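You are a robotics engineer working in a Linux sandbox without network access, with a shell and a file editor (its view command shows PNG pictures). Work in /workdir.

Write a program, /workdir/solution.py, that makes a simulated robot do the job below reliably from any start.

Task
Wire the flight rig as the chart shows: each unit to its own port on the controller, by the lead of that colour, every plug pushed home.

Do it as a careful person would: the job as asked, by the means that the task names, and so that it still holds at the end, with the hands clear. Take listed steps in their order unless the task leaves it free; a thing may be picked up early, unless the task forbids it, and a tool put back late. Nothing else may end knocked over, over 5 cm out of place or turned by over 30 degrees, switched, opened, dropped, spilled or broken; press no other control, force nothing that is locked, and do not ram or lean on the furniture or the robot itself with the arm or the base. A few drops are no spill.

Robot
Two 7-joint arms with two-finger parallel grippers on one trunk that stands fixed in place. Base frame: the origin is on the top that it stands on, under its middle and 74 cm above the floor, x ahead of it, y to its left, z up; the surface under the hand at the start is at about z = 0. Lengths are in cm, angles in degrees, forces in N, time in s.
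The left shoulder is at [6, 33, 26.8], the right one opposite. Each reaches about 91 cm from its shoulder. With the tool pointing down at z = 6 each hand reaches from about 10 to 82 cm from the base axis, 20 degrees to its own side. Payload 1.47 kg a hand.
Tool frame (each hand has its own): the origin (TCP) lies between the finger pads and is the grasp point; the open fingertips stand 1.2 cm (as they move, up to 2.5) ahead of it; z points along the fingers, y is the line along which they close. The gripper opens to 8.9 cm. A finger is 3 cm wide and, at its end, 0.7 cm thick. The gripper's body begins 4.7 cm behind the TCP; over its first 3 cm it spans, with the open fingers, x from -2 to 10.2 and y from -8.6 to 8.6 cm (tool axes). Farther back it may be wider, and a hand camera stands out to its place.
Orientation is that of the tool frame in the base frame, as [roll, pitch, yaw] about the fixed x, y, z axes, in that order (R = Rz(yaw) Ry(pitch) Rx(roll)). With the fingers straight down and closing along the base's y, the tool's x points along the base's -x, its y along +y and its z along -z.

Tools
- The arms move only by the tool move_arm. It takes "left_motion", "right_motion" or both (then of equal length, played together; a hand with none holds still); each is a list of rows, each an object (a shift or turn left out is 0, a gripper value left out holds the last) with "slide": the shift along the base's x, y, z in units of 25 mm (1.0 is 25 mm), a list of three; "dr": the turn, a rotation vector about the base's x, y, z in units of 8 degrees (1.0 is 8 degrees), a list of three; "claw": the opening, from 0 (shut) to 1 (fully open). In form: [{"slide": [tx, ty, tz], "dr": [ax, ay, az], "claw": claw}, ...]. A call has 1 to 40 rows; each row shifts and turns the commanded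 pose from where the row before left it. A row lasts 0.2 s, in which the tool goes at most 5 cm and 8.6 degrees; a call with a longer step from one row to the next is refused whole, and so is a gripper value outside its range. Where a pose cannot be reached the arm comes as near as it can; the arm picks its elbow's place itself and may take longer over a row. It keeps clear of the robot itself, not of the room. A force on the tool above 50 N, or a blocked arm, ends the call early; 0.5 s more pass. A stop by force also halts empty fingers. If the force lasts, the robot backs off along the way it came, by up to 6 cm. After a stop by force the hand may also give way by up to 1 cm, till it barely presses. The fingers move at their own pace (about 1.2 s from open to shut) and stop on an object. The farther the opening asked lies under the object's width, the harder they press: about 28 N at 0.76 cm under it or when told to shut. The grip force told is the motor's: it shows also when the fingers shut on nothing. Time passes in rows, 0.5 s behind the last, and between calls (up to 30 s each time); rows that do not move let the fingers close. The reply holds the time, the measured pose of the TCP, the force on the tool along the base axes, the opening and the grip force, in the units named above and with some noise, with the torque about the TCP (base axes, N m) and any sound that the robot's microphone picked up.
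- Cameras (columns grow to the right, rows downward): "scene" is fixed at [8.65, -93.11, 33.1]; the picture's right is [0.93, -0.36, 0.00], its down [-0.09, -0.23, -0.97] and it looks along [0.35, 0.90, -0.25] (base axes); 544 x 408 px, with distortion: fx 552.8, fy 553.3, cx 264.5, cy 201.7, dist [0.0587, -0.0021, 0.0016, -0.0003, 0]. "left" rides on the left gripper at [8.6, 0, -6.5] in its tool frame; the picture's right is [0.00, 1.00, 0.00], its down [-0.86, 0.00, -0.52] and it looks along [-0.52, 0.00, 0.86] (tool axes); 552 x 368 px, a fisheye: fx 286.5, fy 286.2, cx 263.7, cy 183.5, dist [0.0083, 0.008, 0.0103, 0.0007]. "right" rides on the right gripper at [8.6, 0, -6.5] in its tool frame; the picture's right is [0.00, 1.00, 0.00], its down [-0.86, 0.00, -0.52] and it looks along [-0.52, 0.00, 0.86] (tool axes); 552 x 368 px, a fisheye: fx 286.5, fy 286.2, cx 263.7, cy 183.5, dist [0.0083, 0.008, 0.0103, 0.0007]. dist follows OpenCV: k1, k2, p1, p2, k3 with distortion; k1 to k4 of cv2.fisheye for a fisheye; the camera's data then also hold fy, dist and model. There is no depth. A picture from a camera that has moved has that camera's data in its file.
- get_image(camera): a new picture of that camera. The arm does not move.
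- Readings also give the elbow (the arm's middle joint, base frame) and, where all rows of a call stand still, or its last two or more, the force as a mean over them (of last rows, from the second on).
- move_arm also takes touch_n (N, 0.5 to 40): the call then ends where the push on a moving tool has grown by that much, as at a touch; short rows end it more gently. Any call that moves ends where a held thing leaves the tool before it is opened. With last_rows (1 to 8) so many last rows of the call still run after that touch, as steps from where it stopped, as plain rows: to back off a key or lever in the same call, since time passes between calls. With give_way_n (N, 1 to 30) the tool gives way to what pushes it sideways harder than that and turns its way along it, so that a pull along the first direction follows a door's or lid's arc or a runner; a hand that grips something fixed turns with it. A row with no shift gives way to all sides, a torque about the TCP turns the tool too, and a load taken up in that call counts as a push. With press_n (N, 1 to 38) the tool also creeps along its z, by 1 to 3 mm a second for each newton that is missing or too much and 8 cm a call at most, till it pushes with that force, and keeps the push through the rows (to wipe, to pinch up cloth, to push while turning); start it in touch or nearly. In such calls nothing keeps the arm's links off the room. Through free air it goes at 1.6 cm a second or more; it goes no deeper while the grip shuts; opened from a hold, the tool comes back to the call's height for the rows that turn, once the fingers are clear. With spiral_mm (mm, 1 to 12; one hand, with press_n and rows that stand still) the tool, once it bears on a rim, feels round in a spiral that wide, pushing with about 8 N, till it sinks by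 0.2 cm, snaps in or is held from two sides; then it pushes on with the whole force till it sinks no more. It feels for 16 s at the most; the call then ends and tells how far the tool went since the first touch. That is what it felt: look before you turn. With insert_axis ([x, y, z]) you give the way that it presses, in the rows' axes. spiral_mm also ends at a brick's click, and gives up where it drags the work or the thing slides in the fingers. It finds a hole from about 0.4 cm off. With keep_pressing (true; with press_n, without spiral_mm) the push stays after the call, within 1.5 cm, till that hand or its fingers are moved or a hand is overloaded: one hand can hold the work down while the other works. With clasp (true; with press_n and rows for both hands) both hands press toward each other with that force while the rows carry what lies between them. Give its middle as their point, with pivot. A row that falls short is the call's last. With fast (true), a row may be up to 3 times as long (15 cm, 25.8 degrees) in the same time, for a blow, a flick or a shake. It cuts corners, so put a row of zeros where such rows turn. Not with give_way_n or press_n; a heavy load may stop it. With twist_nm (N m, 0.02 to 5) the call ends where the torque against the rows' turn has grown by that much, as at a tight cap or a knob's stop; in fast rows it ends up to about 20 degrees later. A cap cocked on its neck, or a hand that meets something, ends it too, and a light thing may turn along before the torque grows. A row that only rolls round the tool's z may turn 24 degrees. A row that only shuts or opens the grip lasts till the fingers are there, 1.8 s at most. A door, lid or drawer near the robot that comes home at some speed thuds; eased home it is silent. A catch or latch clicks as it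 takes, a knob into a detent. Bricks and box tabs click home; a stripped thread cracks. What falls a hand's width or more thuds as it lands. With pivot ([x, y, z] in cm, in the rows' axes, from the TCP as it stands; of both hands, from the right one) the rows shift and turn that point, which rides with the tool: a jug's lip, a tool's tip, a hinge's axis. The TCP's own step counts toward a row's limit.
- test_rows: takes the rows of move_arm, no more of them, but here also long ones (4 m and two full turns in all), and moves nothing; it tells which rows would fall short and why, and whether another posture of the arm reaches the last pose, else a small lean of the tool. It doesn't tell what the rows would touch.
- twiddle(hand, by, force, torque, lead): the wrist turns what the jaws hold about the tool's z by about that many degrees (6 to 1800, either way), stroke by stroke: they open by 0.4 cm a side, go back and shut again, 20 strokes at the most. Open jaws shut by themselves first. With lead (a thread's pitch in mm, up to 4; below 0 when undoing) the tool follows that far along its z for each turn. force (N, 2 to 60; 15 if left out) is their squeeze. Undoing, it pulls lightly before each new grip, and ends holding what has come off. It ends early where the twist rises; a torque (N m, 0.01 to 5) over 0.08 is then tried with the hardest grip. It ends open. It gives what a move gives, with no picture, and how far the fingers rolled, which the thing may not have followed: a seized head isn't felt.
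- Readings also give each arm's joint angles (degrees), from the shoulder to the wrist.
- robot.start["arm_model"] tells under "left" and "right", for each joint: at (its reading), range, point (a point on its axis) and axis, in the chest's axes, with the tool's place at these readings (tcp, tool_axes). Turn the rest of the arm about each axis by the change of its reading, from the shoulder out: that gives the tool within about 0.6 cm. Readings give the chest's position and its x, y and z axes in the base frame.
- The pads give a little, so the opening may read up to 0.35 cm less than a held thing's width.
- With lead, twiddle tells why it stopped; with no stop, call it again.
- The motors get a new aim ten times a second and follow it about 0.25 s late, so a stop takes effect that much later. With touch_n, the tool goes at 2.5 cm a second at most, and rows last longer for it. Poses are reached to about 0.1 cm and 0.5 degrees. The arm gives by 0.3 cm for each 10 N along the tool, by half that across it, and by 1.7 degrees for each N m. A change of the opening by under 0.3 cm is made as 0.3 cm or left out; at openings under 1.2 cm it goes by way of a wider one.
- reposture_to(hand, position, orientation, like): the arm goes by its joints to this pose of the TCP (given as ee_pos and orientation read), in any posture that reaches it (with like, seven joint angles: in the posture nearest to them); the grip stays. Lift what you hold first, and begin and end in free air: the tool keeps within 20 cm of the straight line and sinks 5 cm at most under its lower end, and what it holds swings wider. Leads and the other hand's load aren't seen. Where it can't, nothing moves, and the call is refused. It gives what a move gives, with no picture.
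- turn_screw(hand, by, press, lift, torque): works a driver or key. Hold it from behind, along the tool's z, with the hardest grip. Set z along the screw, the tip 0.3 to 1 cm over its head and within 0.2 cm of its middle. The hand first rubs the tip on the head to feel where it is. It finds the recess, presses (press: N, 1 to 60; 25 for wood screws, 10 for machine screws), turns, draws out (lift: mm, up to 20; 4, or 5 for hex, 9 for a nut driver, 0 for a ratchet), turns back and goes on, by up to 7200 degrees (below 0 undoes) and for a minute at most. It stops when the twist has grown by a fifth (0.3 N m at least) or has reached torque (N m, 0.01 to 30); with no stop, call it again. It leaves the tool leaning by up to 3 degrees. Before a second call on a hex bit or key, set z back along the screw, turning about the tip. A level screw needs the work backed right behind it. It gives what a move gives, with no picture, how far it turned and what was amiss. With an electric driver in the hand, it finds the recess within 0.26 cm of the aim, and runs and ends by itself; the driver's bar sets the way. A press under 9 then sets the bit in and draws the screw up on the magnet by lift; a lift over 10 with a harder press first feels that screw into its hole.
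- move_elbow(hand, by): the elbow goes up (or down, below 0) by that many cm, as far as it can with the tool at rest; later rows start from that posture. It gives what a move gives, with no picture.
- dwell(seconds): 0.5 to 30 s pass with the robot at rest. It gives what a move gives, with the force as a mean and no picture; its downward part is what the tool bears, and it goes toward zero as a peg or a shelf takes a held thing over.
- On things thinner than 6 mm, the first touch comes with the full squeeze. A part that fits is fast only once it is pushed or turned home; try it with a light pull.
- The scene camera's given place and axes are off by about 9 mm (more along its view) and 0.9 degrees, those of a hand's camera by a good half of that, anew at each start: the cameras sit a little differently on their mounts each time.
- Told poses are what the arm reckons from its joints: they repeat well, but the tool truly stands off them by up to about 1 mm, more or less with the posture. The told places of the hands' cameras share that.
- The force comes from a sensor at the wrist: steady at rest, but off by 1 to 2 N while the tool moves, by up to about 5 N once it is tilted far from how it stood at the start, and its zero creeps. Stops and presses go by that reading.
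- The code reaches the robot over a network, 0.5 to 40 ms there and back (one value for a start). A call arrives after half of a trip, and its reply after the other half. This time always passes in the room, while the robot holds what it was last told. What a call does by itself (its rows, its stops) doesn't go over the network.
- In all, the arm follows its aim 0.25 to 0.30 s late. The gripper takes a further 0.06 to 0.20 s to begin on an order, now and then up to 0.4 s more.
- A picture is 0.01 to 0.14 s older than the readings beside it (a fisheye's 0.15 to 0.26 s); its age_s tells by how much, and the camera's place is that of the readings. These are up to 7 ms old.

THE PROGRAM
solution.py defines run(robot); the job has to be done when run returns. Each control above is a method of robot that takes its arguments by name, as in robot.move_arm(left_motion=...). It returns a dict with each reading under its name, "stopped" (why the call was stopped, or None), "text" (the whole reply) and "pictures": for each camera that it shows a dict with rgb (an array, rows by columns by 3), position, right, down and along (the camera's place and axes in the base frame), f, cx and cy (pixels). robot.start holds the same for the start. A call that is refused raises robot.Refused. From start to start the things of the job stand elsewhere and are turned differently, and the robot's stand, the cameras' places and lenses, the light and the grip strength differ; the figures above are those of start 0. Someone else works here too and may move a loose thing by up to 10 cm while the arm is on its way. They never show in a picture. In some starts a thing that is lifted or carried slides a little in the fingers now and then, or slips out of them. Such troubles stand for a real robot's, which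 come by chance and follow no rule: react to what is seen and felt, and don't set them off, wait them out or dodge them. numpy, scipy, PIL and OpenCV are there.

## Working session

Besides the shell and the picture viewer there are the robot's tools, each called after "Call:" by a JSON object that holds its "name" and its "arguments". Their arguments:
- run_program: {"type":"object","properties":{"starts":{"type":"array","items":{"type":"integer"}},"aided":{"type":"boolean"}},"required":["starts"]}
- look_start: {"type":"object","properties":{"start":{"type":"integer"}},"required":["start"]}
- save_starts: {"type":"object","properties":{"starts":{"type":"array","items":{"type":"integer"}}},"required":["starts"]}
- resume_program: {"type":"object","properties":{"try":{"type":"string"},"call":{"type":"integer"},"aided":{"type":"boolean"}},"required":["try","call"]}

Start 0 reads:
clock: 0.0
left_ee_pos: [43.82, 14.93, 29.12]
left_orientation: [-180.0, 0.0, -180.0]
left_contact_force: [0.0, 0.0, 0.0]
left_moment: [0.0, 0.0, 0.0]
left_width: 8.88
left_grip_force: 0.1
left_joint angles: [40.1, -11.9, -13.2, 118.8, -2.8, 72.8, -152.1]
left_elbow: [5.99, 34.59, 56.51]
right_ee_pos: [40.24, -22.82, 32.75]
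right_orientation: [180.0, 0.0, 179.9]
right_contact_force: [0.0, 0.0, 0.0]
right_moment: [0.0, 0.0, 0.0]
right_width: 8.88
right_grip_force: 0.1
right_joint angles: [76.9, -36.9, -43.9, 122.3, -24.7, 86.5, -139.0]
right_elbow: [6.2, -47.99, 52.5]
chest position: [-0.02, -0.0, 26.79]
chest axes: [[1.0, -0.0004, 0.0], [0.0004, 1.0, 0.0], [0.0, 0.0, 1.0]]
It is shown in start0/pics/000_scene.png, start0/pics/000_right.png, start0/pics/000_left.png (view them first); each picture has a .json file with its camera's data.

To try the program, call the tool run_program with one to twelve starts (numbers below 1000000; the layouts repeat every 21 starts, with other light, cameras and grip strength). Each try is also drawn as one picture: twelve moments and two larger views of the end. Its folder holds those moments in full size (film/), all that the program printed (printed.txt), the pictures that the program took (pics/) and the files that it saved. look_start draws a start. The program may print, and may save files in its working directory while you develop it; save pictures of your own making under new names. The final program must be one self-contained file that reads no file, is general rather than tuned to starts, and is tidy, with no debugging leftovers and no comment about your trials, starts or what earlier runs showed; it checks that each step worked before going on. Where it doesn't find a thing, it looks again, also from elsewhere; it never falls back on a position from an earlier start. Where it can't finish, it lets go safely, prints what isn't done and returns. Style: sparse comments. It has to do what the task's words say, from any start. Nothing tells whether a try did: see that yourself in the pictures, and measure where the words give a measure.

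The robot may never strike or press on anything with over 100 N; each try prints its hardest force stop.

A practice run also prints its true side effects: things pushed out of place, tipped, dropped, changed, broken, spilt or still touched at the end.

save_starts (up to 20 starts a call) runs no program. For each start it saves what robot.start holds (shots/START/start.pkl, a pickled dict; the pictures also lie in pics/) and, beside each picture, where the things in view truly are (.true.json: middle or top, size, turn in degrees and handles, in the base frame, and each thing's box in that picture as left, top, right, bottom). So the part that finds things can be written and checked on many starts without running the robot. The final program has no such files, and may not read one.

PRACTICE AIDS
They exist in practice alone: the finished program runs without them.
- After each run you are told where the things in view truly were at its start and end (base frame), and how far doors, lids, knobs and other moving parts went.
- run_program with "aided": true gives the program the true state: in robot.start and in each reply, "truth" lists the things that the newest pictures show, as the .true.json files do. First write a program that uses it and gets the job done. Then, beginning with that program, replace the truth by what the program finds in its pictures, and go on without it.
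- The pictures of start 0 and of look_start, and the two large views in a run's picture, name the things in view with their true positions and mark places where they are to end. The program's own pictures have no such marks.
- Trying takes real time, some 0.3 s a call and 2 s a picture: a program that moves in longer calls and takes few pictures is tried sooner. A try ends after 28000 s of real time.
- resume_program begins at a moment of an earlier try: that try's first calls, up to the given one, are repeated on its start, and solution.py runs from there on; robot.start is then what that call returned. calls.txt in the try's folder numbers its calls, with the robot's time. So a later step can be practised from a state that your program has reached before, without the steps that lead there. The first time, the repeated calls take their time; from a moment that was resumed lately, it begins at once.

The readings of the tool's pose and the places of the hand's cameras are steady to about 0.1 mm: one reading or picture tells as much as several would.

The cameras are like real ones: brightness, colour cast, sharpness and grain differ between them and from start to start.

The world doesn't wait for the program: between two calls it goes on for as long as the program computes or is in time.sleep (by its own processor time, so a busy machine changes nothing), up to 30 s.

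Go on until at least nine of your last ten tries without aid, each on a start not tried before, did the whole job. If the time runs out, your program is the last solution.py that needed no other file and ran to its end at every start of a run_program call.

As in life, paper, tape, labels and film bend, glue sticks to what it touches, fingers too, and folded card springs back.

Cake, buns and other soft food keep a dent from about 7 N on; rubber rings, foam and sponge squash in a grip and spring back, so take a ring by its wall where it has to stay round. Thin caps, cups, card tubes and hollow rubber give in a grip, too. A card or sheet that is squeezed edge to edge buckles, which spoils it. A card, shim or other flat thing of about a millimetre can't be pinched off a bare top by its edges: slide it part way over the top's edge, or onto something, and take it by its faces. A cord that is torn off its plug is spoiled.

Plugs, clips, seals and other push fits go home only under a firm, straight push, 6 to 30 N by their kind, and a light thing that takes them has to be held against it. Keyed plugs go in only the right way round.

```bash
cd /workdir; ls -laR . | head -50; cat start0/pics/*.json; nproc; free -g; python3 -c "import sys, cv2, numpy, scipy; print(sys.version, cv2.__version__, numpy.__version__, scipy.__version__)"; pip list 2>/dev/null
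```

```text
.:
total 16
drwxr-xr-x  4 agent agent 4096 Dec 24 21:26 .
drwxr-xr-x 22 root  root  4096 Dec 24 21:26 ..
drwxr-xr-x  2 agent agent 4096 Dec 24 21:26 pics
drwxr-xr-x  3 agent agent 4096 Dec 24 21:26 start0

./pics:
total 8
drwxr-xr-x 2 agent agent 4096 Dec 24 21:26 .
drwxr-xr-x 4 agent agent 4096 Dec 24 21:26 ..

./start0:
total 12
drwxr-xr-x 3 agent agent 4096 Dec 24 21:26 .
drwxr-xr-x 4 agent agent 4096 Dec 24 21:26 ..
drwxr-xr-x 2 agent agent 4096 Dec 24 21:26 pics

./start0/pics:
total 920
drwxr-xr-x 2 agent agent   4096 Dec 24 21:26 .
drwxr-xr-x 3 agent agent   4096 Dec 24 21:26 ..
-rw-r--r-- 1 agent agent    268 Jan  1  1970 000_left.json
-rw-r--r-- 1 agent agent 270020 Jan  1  1970 000_left.png
-rw-r--r-- 1 agent agent    267 Jan  1  1970 000_right.json
-rw-r--r-- 1 agent agent 293222 Jan  1  1970 000_right.png
-rw-r--r-- 1 agent agent    273 Jan  1  1970 000_scene.json
-rw-r--r-- 1 agent agent 353753 Jan  1  1970 000_scene.png
{"position": [35.12, 14.91, 35.62], "right": [0.0026, 1.0, -0.0006], "down": [0.8563, -0.0019, 0.5164], "along": [0.5164, -0.0019, -0.8563], "f": 286.5, "cx": 263.7, "cy": 183.5, "fy": 286.2, "dist": [0.0083, 0.008, 0.0103, 0.0007], "model": "fisheye", "age_s": 0.172}{"position": [31.6, -22.83, 39.17], "right": [0.0029, 1.0, -0.0006], "down": [0.8563, -0.0022, 0.5165], "along": [0.5165, -0.002, -0.8563], "f": 286.5, "cx": 263.7, "cy": 183.5, "fy": 286.2, "dist": [0.0083, 0.008, 0.0103, 0.0007], "model": "fisheye", "age_s": 0.255}{"position": [8.65, -93.11, 33.1], "right": [0.9312, -0.3644, 0.0], "down": [-0.0902, -0.2306, -0.9689], "along": [0.3531, 0.9022, -0.2476], "f": 552.8, "cx": 264.5, "cy": 201.7, "fy": 553.3, "dist": [0.0587, -0.0021, 0.0016, -0.0003, 0], "model": "radial", "age_s": 0.064}2
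               total        used        free      shared  buff/cache   available
Mem:               3           0           3           0           0           3
Swap:              0           0           0
3.13.15 (main, Aug  5 2026, 12:25:43) [GCC 15.3.0] 4.12.0 2.3.5 1.16.1
```

View /workdir/start0/pics/000_scene.png

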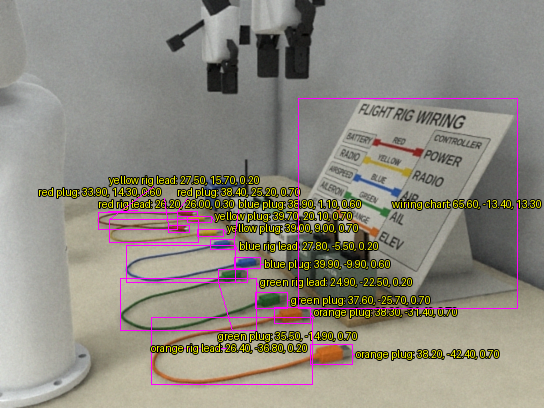

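View /workdir/start0/pics/000_right.png

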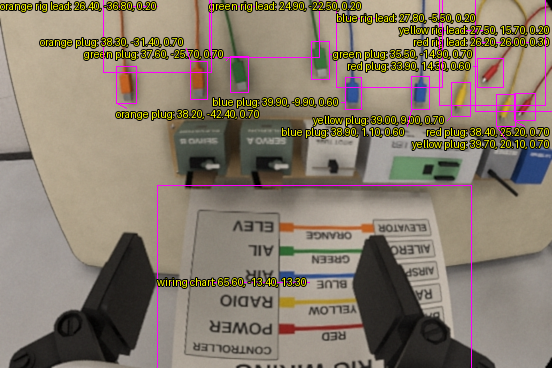

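View /workdir/start0/pics/000_left.png

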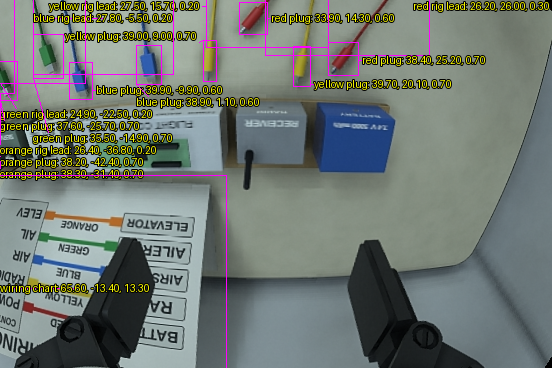

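Call:
{"name": "save_starts", "arguments": {"starts": [0,1,2,3,4,5,6,7,8,9,10,11,12,13,14,15,16,17,18,19]}}

```text
shots/0: start.pkl, pics/000_scene.true.json, pics/000_right.true.json, pics/000_left.true.json
shots/1: start.pkl, pics/000_scene.true.json, pics/000_right.true.json, pics/000_left.true.json
shots/2: start.pkl, pics/000_scene.true.json, pics/000_right.true.json, pics/000_left.true.json
shots/3: start.pkl, pics/000_scene.true.json, pics/000_right.true.json, pics/000_left.true.json
shots/4: start.pkl, pics/000_scene.true.json, pics/000_right.true.json, pics/000_left.true.json
shots/5: start.pkl, pics/000_scene.true.json, pics/000_right.true.json, pics/000_left.true.json
shots/6: start.pkl, pics/000_scene.true.json, pics/000_right.true.json, pics/000_left.true.json
shots/7: start.pkl, pics/000_scene.true.json, pics/000_right.true.json, pics/000_left.true.json
shots/8: start.pkl, pics/000_scene.true.json, pics/000_right.true.json, pics/000_left.true.json
shots/9: start.pkl, pics/000_scene.true.json, pics/000_right.true.json, pics/000_left.true.json
shots/10: start.pkl, pics/000_scene.true.json, pics/000_right.true.json, pics/000_left.true.json
shots/11: start.pkl, pics/000_scene.true.json, pics/000_right.true.json, pics/000_left.true.json
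shots/12: start.pkl, pics/000_scene.true.json, pics/000_right.true.json, pics/000_left.true.json
shots/13: start.pkl, pics/000_scene.true.json, pics/000_right.true.json, pics/000_left.true.json
shots/14: start.pkl, pics/000_scene.true.json, pics/000_right.true.json, pics/000_left.true.json
shots/15: start.pkl, pics/000_scene.true.json, pics/000_right.true.json, pics/000_left.true.json
shots/16: start.pkl, pics/000_scene.true.json, pics/000_right.true.json, pics/000_left.true.json
shots/17: start.pkl, pics/000_scene.true.json, pics/000_right.true.json, pics/000_left.true.json
shots/18: start.pkl, pics/000_scene.true.json, pics/000_right.true.json, pics/000_left.true.json
shots/19: start.pkl, pics/000_scene.true.json, pics/000_right.true.json, pics/000_left.true.json
```

Call:
{"name": "look_start", "arguments": {"start": 1}}

```text
clock: 0.0
left_ee_pos: [36.6, 13.74, 38.3]
left_orientation: [-179.7, -0.1, 179.9]
left_contact_force: [0.0, 0.0, 0.0]
left_moment: [0.0, 0.0, 0.0]
left_width: 8.89
left_grip_force: 0.0
left_joint angles: [59.7, -23.6, -21.0, 112.7, -8.0, 89.4, -139.7]
left_elbow: [4.0, 40.21, 55.61]
right_ee_pos: [39.7, -23.84, 29.63]
right_orientation: [-179.9, 0.1, 179.9]
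right_contact_force: [0.0, 0.0, 0.0]
right_moment: [0.0, 0.0, 0.0]
right_width: 8.89
right_grip_force: 0.1
right_joint angles: [75.8, -40.0, -45.1, 128.5, -27.4, 83.0, -138.1]
right_elbow: [5.6, -49.43, 51.6]
chest position: [0.0, -0.0, 26.81]
chest axes: [[1.0, -0.0004, 0.0], [0.0004, 1.0, 0.0], [0.0, 0.0, 1.0]]
pictures: runs/002_start1/pics/000_scene.png, runs/002_start1/pics/000_right.png, runs/002_start1/pics/000_left.png
```

```bash
cd /workdir; ls -R shots/0; cat shots/0/pics/*.true.json; python3 -c "
import pickle
d=pickle.load(open('shots/0/start.pkl','rb'))
for k,v in d.items():
    if k=='pictures':
        for c,p in v.items(): print(c,{a:(b if a!='rgb' else b.shape) for a,b in p.items()})
    else: print(k,':',v)
"
```

```text
shots/0:
pics
start.pkl

shots/0/pics:
000_left.json
000_left.png
000_left.true.json
000_right.json
000_right.png
000_right.true.json
000_scene.json
000_scene.png
000_scene.true.json
{"time_s": 0.0, "things": [{"name": "red rig lead", "centre": [26.2, 26.0, 0.3], "corners": [[32.2, 15.6, 0.6], [36.6, 26.4, 0.7], [23.7, 32.6, 0.2], [19.4, 26.6, 0.3]], "top_z": 0.7, "box": [265, -97, 429, 55]}, {"name": "red plug", "centre": [38.4, 25.2, 0.7], "size": [1.3, 1.3, 4.6], "yaw": -123.0, "tilt": 90, "foot_top_z": [0.0, 1.3], "box": [328, 42, 358, 75]}, {"name": "red plug", "centre": [33.9, 14.3, 0.6], "size": [1.3, 1.3, 4.6], "yaw": -128.0, "tilt": 90, "foot_top_z": [-0.1, 1.4], "box": [239, 2, 267, 34]}, {"name": "yellow rig lead", "centre": [27.5, 15.7, 0.2], "corners": [[36.7, 9.3, 0.7], [37.3, 20.5, 0.7], [22.5, 20.5, 0.2], [21.9, 11.6, 0.2]], "top_z": 0.7, "box": [206, -88, 328, 47]}, {"name": "yellow plug", "centre": [39.7, 20.1, 0.7], "size": [1.3, 1.3, 5.1], "yaw": -99.0, "tilt": 90, "foot_top_z": [0.0, 1.3], "box": [293, 46, 310, 86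]}, {"name": "yellow plug", "centre": [39.0, 9.0, 0.7], "size": [1.3, 1.3, 5.1], "yaw": -97.0, "tilt": 90, "foot_top_z": [0.0, 1.3], "box": [203, 40, 216, 81]}, {"name": "blue rig lead", "centre": [27.8, -5.5, 0.2], "corners": [[22.8, -10.4, 0.2], [37.8, -10.1, 0.6], [36.8, 0.9, 0.6], [22.1, -1.6, 0.2]], "top_z": 0.6, "box": [33, -84, 173, 74]}, {"name": "blue plug", "centre": [39.9, -9.9, 0.6], "size": [1.7, 1.1, 4.6], "yaw": -85.0, "tilt": 90, "foot_top_z": [0.0, 1.1], "box": [69, 62, 92, 99]}, {"name": "blue plug", "centre": [38.9, 1.1, 0.6], "size": [1.7, 1.1, 4.6], "yaw": -85.0, "tilt": 90, "foot_top_z": [0.0, 1.1], "box": [136, 45, 161, 84]}, {"name": "green rig lead", "centre": [24.9, -22.5, 0.2], "corners": [[19.8, -27.3, 0.2], [35.4, -26.1, 0.7], [33.3, -15.3, 0.7], [17.6, -21.2, 0.2]], "top_z": 0.7, "box": [-53, -89, 85, 83]}, {"name": "green plug", "centre": [37.6, -25.7, 0.7], "size": [1.6, 1.3, 5.0], "yaw": -79.0, "tilt": 90, "foot_top_z": [0.0, 1.3], "box": [-9, 61, 17, 100]}, {"name": "green plug", "centre": [35.5, -14.9, 0.7], "size": [1.6, 1.3, 5.0], "yaw": -79.0, "tilt": 90, "foot_top_z": [0.0, 1.3], "box": [33, 34, 63, 78]}, {"name": "orange rig lead", "centre": [26.4, -36.8, 0.2], "corners": [[20.0, -40.2, 0.2], [35.9, -42.4, 0.7], [36.0, -31.4, 0.7], [20.2, -33.3, 0.2]], "top_z": 0.7, "box": [-70, -41, 14, 93]}, {"name": "orange plug", "centre": [38.2, -42.4, 0.7], "size": [1.6, 1.3, 5.0], "yaw": -91.0, "tilt": 90, "foot_top_z": [0.0, 1.3], "box": [-59, 81, -38, 115]}, {"name": "orange plug", "centre": [38.3, -31.4, 0.7], "size": [1.6, 1.3, 5.0], "yaw": -91.0, "tilt": 90, "foot_top_z": [0.0, 1.3], "box": [-27, 72, -4, 108]}, {"name": "wiring chart", "centre": [65.6, -13.4, 13.3], "size": [42.0, 19.3, 26.5], "yaw": -92.0, "tilt": 0, "foot_top_z": [0.0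, 26.5], "box": [-61, 175, 226, 404]}]}{"time_s": 0.0, "things": [{"name": "red rig lead", "centre": [26.2, 26.0, 0.3], "corners": [[32.2, 15.6, 0.6], [36.6, 26.4, 0.7], [23.7, 32.6, 0.2], [19.4, 26.6, 0.3]], "top_z": 0.7, "box": [475, -24, 582, 111]}, {"name": "red plug", "centre": [38.4, 25.2, 0.7], "size": [1.3, 1.3, 4.6], "yaw": -123.0, "tilt": 90, "foot_top_z": [0.0, 1.3], "box": [514, 93, 535, 120]}, {"name": "red plug", "centre": [33.9, 14.3, 0.6], "size": [1.3, 1.3, 4.6], "yaw": -128.0, "tilt": 90, "foot_top_z": [-0.1, 1.4], "box": [477, 58, 503, 87]}, {"name": "yellow rig lead", "centre": [27.5, 15.7, 0.2], "corners": [[36.7, 9.3, 0.7], [37.3, 20.5, 0.7], [22.5, 20.5, 0.2], [21.9, 11.6, 0.2]], "top_z": 0.7, "box": [439, -29, 545, 105]}, {"name": "yellow plug", "centre": [39.7, 20.1, 0.7], "size": [1.3, 1.3, 5.1], "yaw": -99.0, "tilt": 90, "foot_top_z": [0.0, 1.3], "box": [496, 94, 515, 126]}, {"name": "yellow plug", "centre": [39.0, 9.0, 0.7], "size": [1.3, 1.3, 5.1], "yaw": -97.0, "tilt": 90, "foot_top_z": [0.0, 1.3], "box": [451, 82, 470, 116]}, {"name": "blue rig lead", "centre": [27.8, -5.5, 0.2], "corners": [[22.8, -10.4, 0.2], [37.8, -10.1, 0.6], [36.8, 0.9, 0.6], [22.1, -1.6, 0.2]], "top_z": 0.6, "box": [336, -48, 442, 87]}, {"name": "blue plug", "centre": [39.9, -9.9, 0.6], "size": [1.7, 1.1, 4.6], "yaw": -85.0, "tilt": 90, "foot_top_z": [0.0, 1.1], "box": [345, 77, 361, 109]}, {"name": "blue plug", "centre": [38.9, 1.1, 0.6], "size": [1.7, 1.1, 4.6], "yaw": -85.0, "tilt": 90, "foot_top_z": [0.0, 1.1], "box": [411, 76, 429, 109]}, {"name": "green rig lead", "centre": [24.9, -22.5, 0.2], "corners": [[19.8, -27.3, 0.2], [35.4, -26.1, 0.7], [33.3, -15.3, 0.7], [17.6, -21.2, 0.2]], "top_z": 0.7, "box": [209, -74, 319, 57]}, {"name": "green plug", "centre": [37.6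, -25.7, 0.7], "size": [1.6, 1.3, 5.0], "yaw": -79.0, "tilt": 90, "foot_top_z": [0.0, 1.3], "box": [230, 56, 248, 92]}, {"name": "green plug", "centre": [35.5, -14.9, 0.7], "size": [1.6, 1.3, 5.0], "yaw": -79.0, "tilt": 90, "foot_top_z": [0.0, 1.3], "box": [311, 41, 329, 79]}, {"name": "orange rig lead", "centre": [26.4, -36.8, 0.2], "corners": [[20.0, -40.2, 0.2], [35.9, -42.4, 0.7], [36.0, -31.4, 0.7], [20.2, -33.3, 0.2]], "top_z": 0.7, "box": [103, -64, 211, 72]}, {"name": "orange plug", "centre": [38.2, -42.4, 0.7], "size": [1.6, 1.3, 5.0], "yaw": -91.0, "tilt": 90, "foot_top_z": [0.0, 1.3], "box": [116, 66, 136, 103]}, {"name": "orange plug", "centre": [38.3, -31.4, 0.7], "size": [1.6, 1.3, 5.0], "yaw": -91.0, "tilt": 90, "foot_top_z": [0.0, 1.3], "box": [190, 61, 207, 99]}, {"name": "wiring chart", "centre": [65.6, -13.4, 13.3], "size": [42.0, 19.3, 26.5], "yaw": -92.0, "tilt": 0, "foot_top_z": [0.0, 26.5], "box": [157, 185, 471, 374]}]}{"time_s": 0.0, "things": [{"name": "red rig lead", "centre": [26.2, 26.0, 0.3], "corners": [[32.2, 15.6, 0.6], [36.6, 26.4, 0.7], [23.7, 32.6, 0.2], [19.4, 26.6, 0.3]], "top_z": 0.7, "box": [98, 212, 177, 229]}, {"name": "red plug", "centre": [38.4, 25.2, 0.7], "size": [1.3, 1.3, 4.6], "yaw": -123.0, "tilt": 90, "foot_top_z": [0.0, 1.3], "box": [177, 211, 197, 216]}, {"name": "red plug", "centre": [33.9, 14.3, 0.6], "size": [1.3, 1.3, 4.6], "yaw": -128.0, "tilt": 90, "foot_top_z": [-0.1, 1.4], "box": [168, 225, 189, 232]}, {"name": "yellow rig lead", "centre": [27.5, 15.7, 0.2], "corners": [[36.7, 9.3, 0.7], [37.3, 20.5, 0.7], [22.5, 20.5, 0.2], [21.9, 11.6, 0.2]], "top_z": 0.7, "box": [109, 219, 198, 242]}, {"name": "yellow plug", "centre": [39.7, 20.1, 0.7], "size": [1.3, 1.3, 5.1], "yaw": -99.0, "tilt": 90, "foot_top_z": [0.0, 1.3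], "box": [187, 216, 211, 222]}, {"name": "yellow plug", "centre": [39.0, 9.0, 0.7], "size": [1.3, 1.3, 5.1], "yaw": -97.0, "tilt": 90, "foot_top_z": [0.0, 1.3], "box": [197, 229, 223, 236]}, {"name": "blue rig lead", "centre": [27.8, -5.5, 0.2], "corners": [[22.8, -10.4, 0.2], [37.8, -10.1, 0.6], [36.8, 0.9, 0.6], [22.1, -1.6, 0.2]], "top_z": 0.6, "box": [126, 245, 235, 282]}, {"name": "blue plug", "centre": [39.9, -9.9, 0.6], "size": [1.7, 1.1, 4.6], "yaw": -85.0, "tilt": 90, "foot_top_z": [0.0, 1.1], "box": [234, 257, 260, 268]}, {"name": "blue plug", "centre": [38.9, 1.1, 0.6], "size": [1.7, 1.1, 4.6], "yaw": -85.0, "tilt": 90, "foot_top_z": [0.0, 1.1], "box": [210, 239, 234, 249]}, {"name": "green rig lead", "centre": [24.9, -22.5, 0.2], "corners": [[19.8, -27.3, 0.2], [35.4, -26.1, 0.7], [33.3, -15.3, 0.7], [17.6, -21.2, 0.2]], "top_z": 0.7, "box": [120, 278, 256, 330]}, {"name": "green plug", "centre": [37.6, -25.7, 0.7], "size": [1.6, 1.3, 5.0], "yaw": -79.0, "tilt": 90, "foot_top_z": [0.0, 1.3], "box": [255, 292, 287, 308]}, {"name": "green plug", "centre": [35.5, -14.9, 0.7], "size": [1.6, 1.3, 5.0], "yaw": -79.0, "tilt": 90, "foot_top_z": [0.0, 1.3], "box": [218, 269, 247, 282]}, {"name": "orange rig lead", "centre": [26.4, -36.8, 0.2], "corners": [[20.0, -40.2, 0.2], [35.9, -42.4, 0.7], [36.0, -31.4, 0.7], [20.2, -33.3, 0.2]], "top_z": 0.7, "box": [151, 317, 312, 384]}, {"name": "orange plug", "centre": [38.2, -42.4, 0.7], "size": [1.6, 1.3, 5.0], "yaw": -91.0, "tilt": 90, "foot_top_z": [0.0, 1.3], "box": [310, 344, 352, 364]}, {"name": "orange plug", "centre": [38.3, -31.4, 0.7], "size": [1.6, 1.3, 5.0], "yaw": -91.0, "tilt": 90, "foot_top_z": [0.0, 1.3], "box": [274, 307, 310, 323]}, {"name": "wiring chart", "centre": [65.6, -13.4, 13.3], "size": [42.0, 19.3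, 26.5], "yaw": -92.0, "tilt": 0, "foot_top_z": [0.0, 26.5], "box": [298, 98, 517, 308]}]}stopped : None
text : clock: 0.0
left_ee_pos: [43.82, 14.93, 29.12]
left_orientation: [-180.0, 0.0, -180.0]
left_contact_force: [0.0, 0.0, 0.0]
left_moment: [0.0, 0.0, 0.0]
left_width: 8.88
left_grip_force: 0.1
left_joint angles: [40.1, -11.9, -13.2, 118.8, -2.8, 72.8, -152.1]
left_elbow: [5.99, 34.59, 56.51]
right_ee_pos: [40.24, -22.82, 32.75]
right_orientation: [180.0, 0.0, 179.9]
right_contact_force: [0.0, 0.0, 0.0]
right_moment: [0.0, 0.0, 0.0]
right_width: 8.88
right_grip_force: 0.1
right_joint angles: [76.9, -36.9, -43.9, 122.3, -24.7, 86.5, -139.0]
right_elbow: [6.2, -47.99, 52.5]
chest position: [-0.02, -0.0, 26.79]
chest axes: [[1.0, -0.0004, 0.0], [0.0004, 1.0, 0.0], [0.0, 0.0, 1.0]]
clock : 0.0
left_ee_pos : [43.82, 14.93, 29.12]
left_orientation : [-180.0, 0.0, -180.0]
left_contact_force : [0.0, 0.0, 0.0]
left_moment : [0.0, 0.0, 0.0]
left_width : 8.88
left_grip_force : 0.1
left_joint angles : [40.1, -11.9, -13.2, 118.8, -2.8, 72.8, -152.1]
left_elbow : [5.99, 34.59, 56.51]
right_ee_pos : [40.24, -22.82, 32.75]
right_orientation : [180.0, 0.0, 179.9]
right_contact_force : [0.0, 0.0, 0.0]
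right_moment : [0.0, 0.0, 0.0]
right_width : 8.88
right_grip_force : 0.1
right_joint angles : [76.9, -36.9, -43.9, 122.3, -24.7, 86.5, -139.0]
right_elbow : [6.2, -47.99, 52.5]
chest position : [-0.02, -0.0, 26.79]
chest axes : [[1.0, -0.0004, 0.0], [0.0004, 1.0, 0.0], [0.0, 0.0, 1.0]]
scene {'position': array([  8.65, -93.11,  33.1 ]), 'right': array([ 0.9312, -0.3644,  0.    ]), 'down': array([-0.0902, -0.2306, -0.9689]), 'along': array([ 0.3531,  0.9022, -0.2476]), 'f': 552.8, 'cx': 264.5, 'cy': 201.7, 'fy': 553.3, 'dist': array([ 0.0587, -0.0021,  0.0016, -0.0003,  0.    ]), 'model': 'radial', 'age_s': 0.064, 'rgb': (408, 544, 3)}
right {'position': array([ 31.6 , -22.83,  39.17]), 'right': array([ 2.9e-03,  1.0e+00, -6.0e-04]), 'down': array([ 0.8563, -0.0022,  0.5165]), 'along': array([ 0.5165, -0.002 , -0.8563]), 'f': 286.5, 'cx': 263.7, 'cy': 183.5, 'fy': 286.2, 'dist': array([0.0083, 0.008 , 0.0103, 0.0007]), 'model': 'fisheye', 'age_s': 0.255, 'rgb': (368, 552, 3)}
left {'position': array([35.12, 14.91, 35.62]), 'right': array([ 2.6e-03,  1.0e+00, -6.0e-04]), 'down': array([ 0.8563, -0.0019,  0.5164]), 'along': array([ 0.5164, -0.0019, -0.8563]), 'f': 286.5, 'cx': 263.7, 'cy': 183.5, 'fy': 286.2, 'dist': array([0.0083, 0.008 , 0.0103, 0.0007]), 'model': 'fisheye', 'age_s': 0.172, 'rgb': (368, 552, 3)}
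arm_model : {'left': {'at': [40.06, -11.89, -13.23, 118.8, -2.81, 72.78, -152.08], 'range': [[-175.0, 175.0], [-116.0, 118.0], [-175.0, 175.0], [-3.0, 181.0], [-175.0, 175.0], [-95.0, 178.0], [-175.0, 175.0]], 'point': [[6.0, 33.0, 0.0], [6.0, 33.0, 0.0], [1.38, 36.88, 28.68], [5.98, 34.59, 29.73], [37.09, 18.52, 27.0], [37.09, 18.52, 27.0], [43.8, 14.95, 17.3]], 'axis': [[0.0, 0.0, -1.0], [0.6436, 0.7654, 0.0], [0.1577, -0.1326, -0.9786], [0.4551, 0.8892, -0.0471], [-0.8439, 0.4476, 0.2956], [0.4685, 0.8835, -0.0004], [-0.0002, 0.0005, 1.0]], 'slides': [False, False, False, False, False, False, False], 'tcp': [43.81, 14.95, 2.32], 'tool_axes': [[-1.0, 0.0003, -0.0002], [0.0003, 1.0, -0.0005], [0.0002, -0.0005, -1.0]]}, 'right': {'at': [76.9, -36.9, -43.89, 122.28, -24.7, 86.5, -139.01], 'range': [[-175.0, 175.0], [-116.0, 118.0], [-175.0, 175.0], [-3.0, 181.0], [-175.0, 175.0], [-95.0, 178.0], [-175.0, 175.0]], 'point': [[6.0, -33.0, 0.0], [6.0, -33.0, 0.0], [2.01, -50.14, 23.43], [6.24, -48.01, 25.7], [34.51, -27.77, 30.64], [34.51, -27.77, 30.64], [40.26, -22.8, 20.94]], 'axis': [[0.0, 0.0, 1.0], [-0.974, 0.2266, 0.0], [-0.1361, -0.5849, 0.7996], [-0.5763, 0.7033, 0.4163], [0.754, 0.6541, -0.0612], [-0.6553, 0.7553, -0.0008], [0.0004, -0.0007, -1.0]], 'slides': [False, False, False, False, False, False, False], 'tcp': [40.26, -22.81, 5.96], 'tool_axes': [[-1.0, 0.0008, -0.0004], [0.0008, 1.0, -0.0007], [0.0004, -0.0007, -1.0]]}}
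```

Call:
{"name": "save_starts", "arguments": {"starts": [20,21,22,23,24,25,26,27,28,29,30,31,32,33,34,35,36,37,38,39]}}

```text
shots/20: start.pkl, pics/000_scene.true.json, pics/000_right.true.json, pics/000_left.true.json
shots/21: start.pkl, pics/000_scene.true.json, pics/000_right.true.json, pics/000_left.true.json
shots/22: start.pkl, pics/000_scene.true.json, pics/000_right.true.json, pics/000_left.true.json
shots/23: start.pkl, pics/000_scene.true.json, pics/000_right.true.json, pics/000_left.true.json
shots/24: start.pkl, pics/000_scene.true.json, pics/000_right.true.json, pics/000_left.true.json
shots/25: start.pkl, pics/000_scene.true.json, pics/000_right.true.json, pics/000_left.true.json
shots/26: start.pkl, pics/000_scene.true.json, pics/000_right.true.json, pics/000_left.true.json
shots/27: start.pkl, pics/000_scene.true.json, pics/000_right.true.json, pics/000_left.true.json
shots/28: start.pkl, pics/000_scene.true.json, pics/000_right.true.json, pics/000_left.true.json
shots/29: start.pkl, pics/000_scene.true.json, pics/000_right.true.json, pics/000_left.true.json
shots/30: start.pkl, pics/000_scene.true.json, pics/000_right.true.json, pics/000_left.true.json
shots/31: start.pkl, pics/000_scene.true.json, pics/000_right.true.json, pics/000_left.true.json
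shots/32: start.pkl, pics/000_scene.true.json, pics/000_right.true.json, pics/000_left.true.json
shots/33: start.pkl, pics/000_scene.true.json, pics/000_right.true.json, pics/000_left.true.json
shots/34: start.pkl, pics/000_scene.true.json, pics/000_right.true.json, pics/000_left.true.json
shots/35: start.pkl, pics/000_scene.true.json, pics/000_right.true.json, pics/000_left.true.json
shots/36: start.pkl, pics/000_scene.true.json, pics/000_right.true.json, pics/000_left.true.json
shots/37: start.pkl, pics/000_scene.true.json, pics/000_right.true.json, pics/000_left.true.json
shots/38: start.pkl, pics/000_scene.true.json, pics/000_right.true.json, pics/000_left.true.json
shots/39: start.pkl, pics/000_scene.true.json, pics/000_right.true.json, pics/000_left.true.json
```

```bash
cd /workdir; mkdir -p v; cat > mont.py <<'E'
import sys, cv2, numpy as np
def mont(files,out,cols,scale=1.0,labels=None):
    ims=[]
    for i,f in enumerate(files):
        im=cv2.imread(f) if isinstance(f,str) else f.copy()
        if scale!=1: im=cv2.resize(im,None,fx=scale,fy=scale,interpolation=cv2.INTER_CUBIC)
        l=labels[i] if labels else (f[-32:] if isinstance(f,str) else str(i))
        cv2.putText(im,l,(3,12),0,0.4,(0,255,255),1)
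        ims.append(im)
    h=max(i.shape[0] for i in ims); w=max(i.shape[1] for i in ims)
    rows=(len(ims)+cols-1)//cols
    M=np.zeros((rows*h,cols*w,3),np.uint8)
    for k,im in enumerate(ims):
        r,c=divmod(k,cols); M[r*h:r*h+im.shape[0],c*w:c*w+im.shape[1]]=im
    cv2.imwrite(out,M)
if __name__=='__main__':
    mont(sys.argv[4:],sys.argv[1],int(sys.argv[2]),float(sys.argv[3]))
E
python3 mont.py v/a.png 3 1 $(for i in 0 1 2 3; do echo shots/$i/pics/000_{scene,right,left}.png; done)
python3 mont.py v/b.png 3 1 $(for i in 4 5 6 7; do echo shots/$i/pics/000_{scene,right,left}.png; done)
```

```text
(no output)
```

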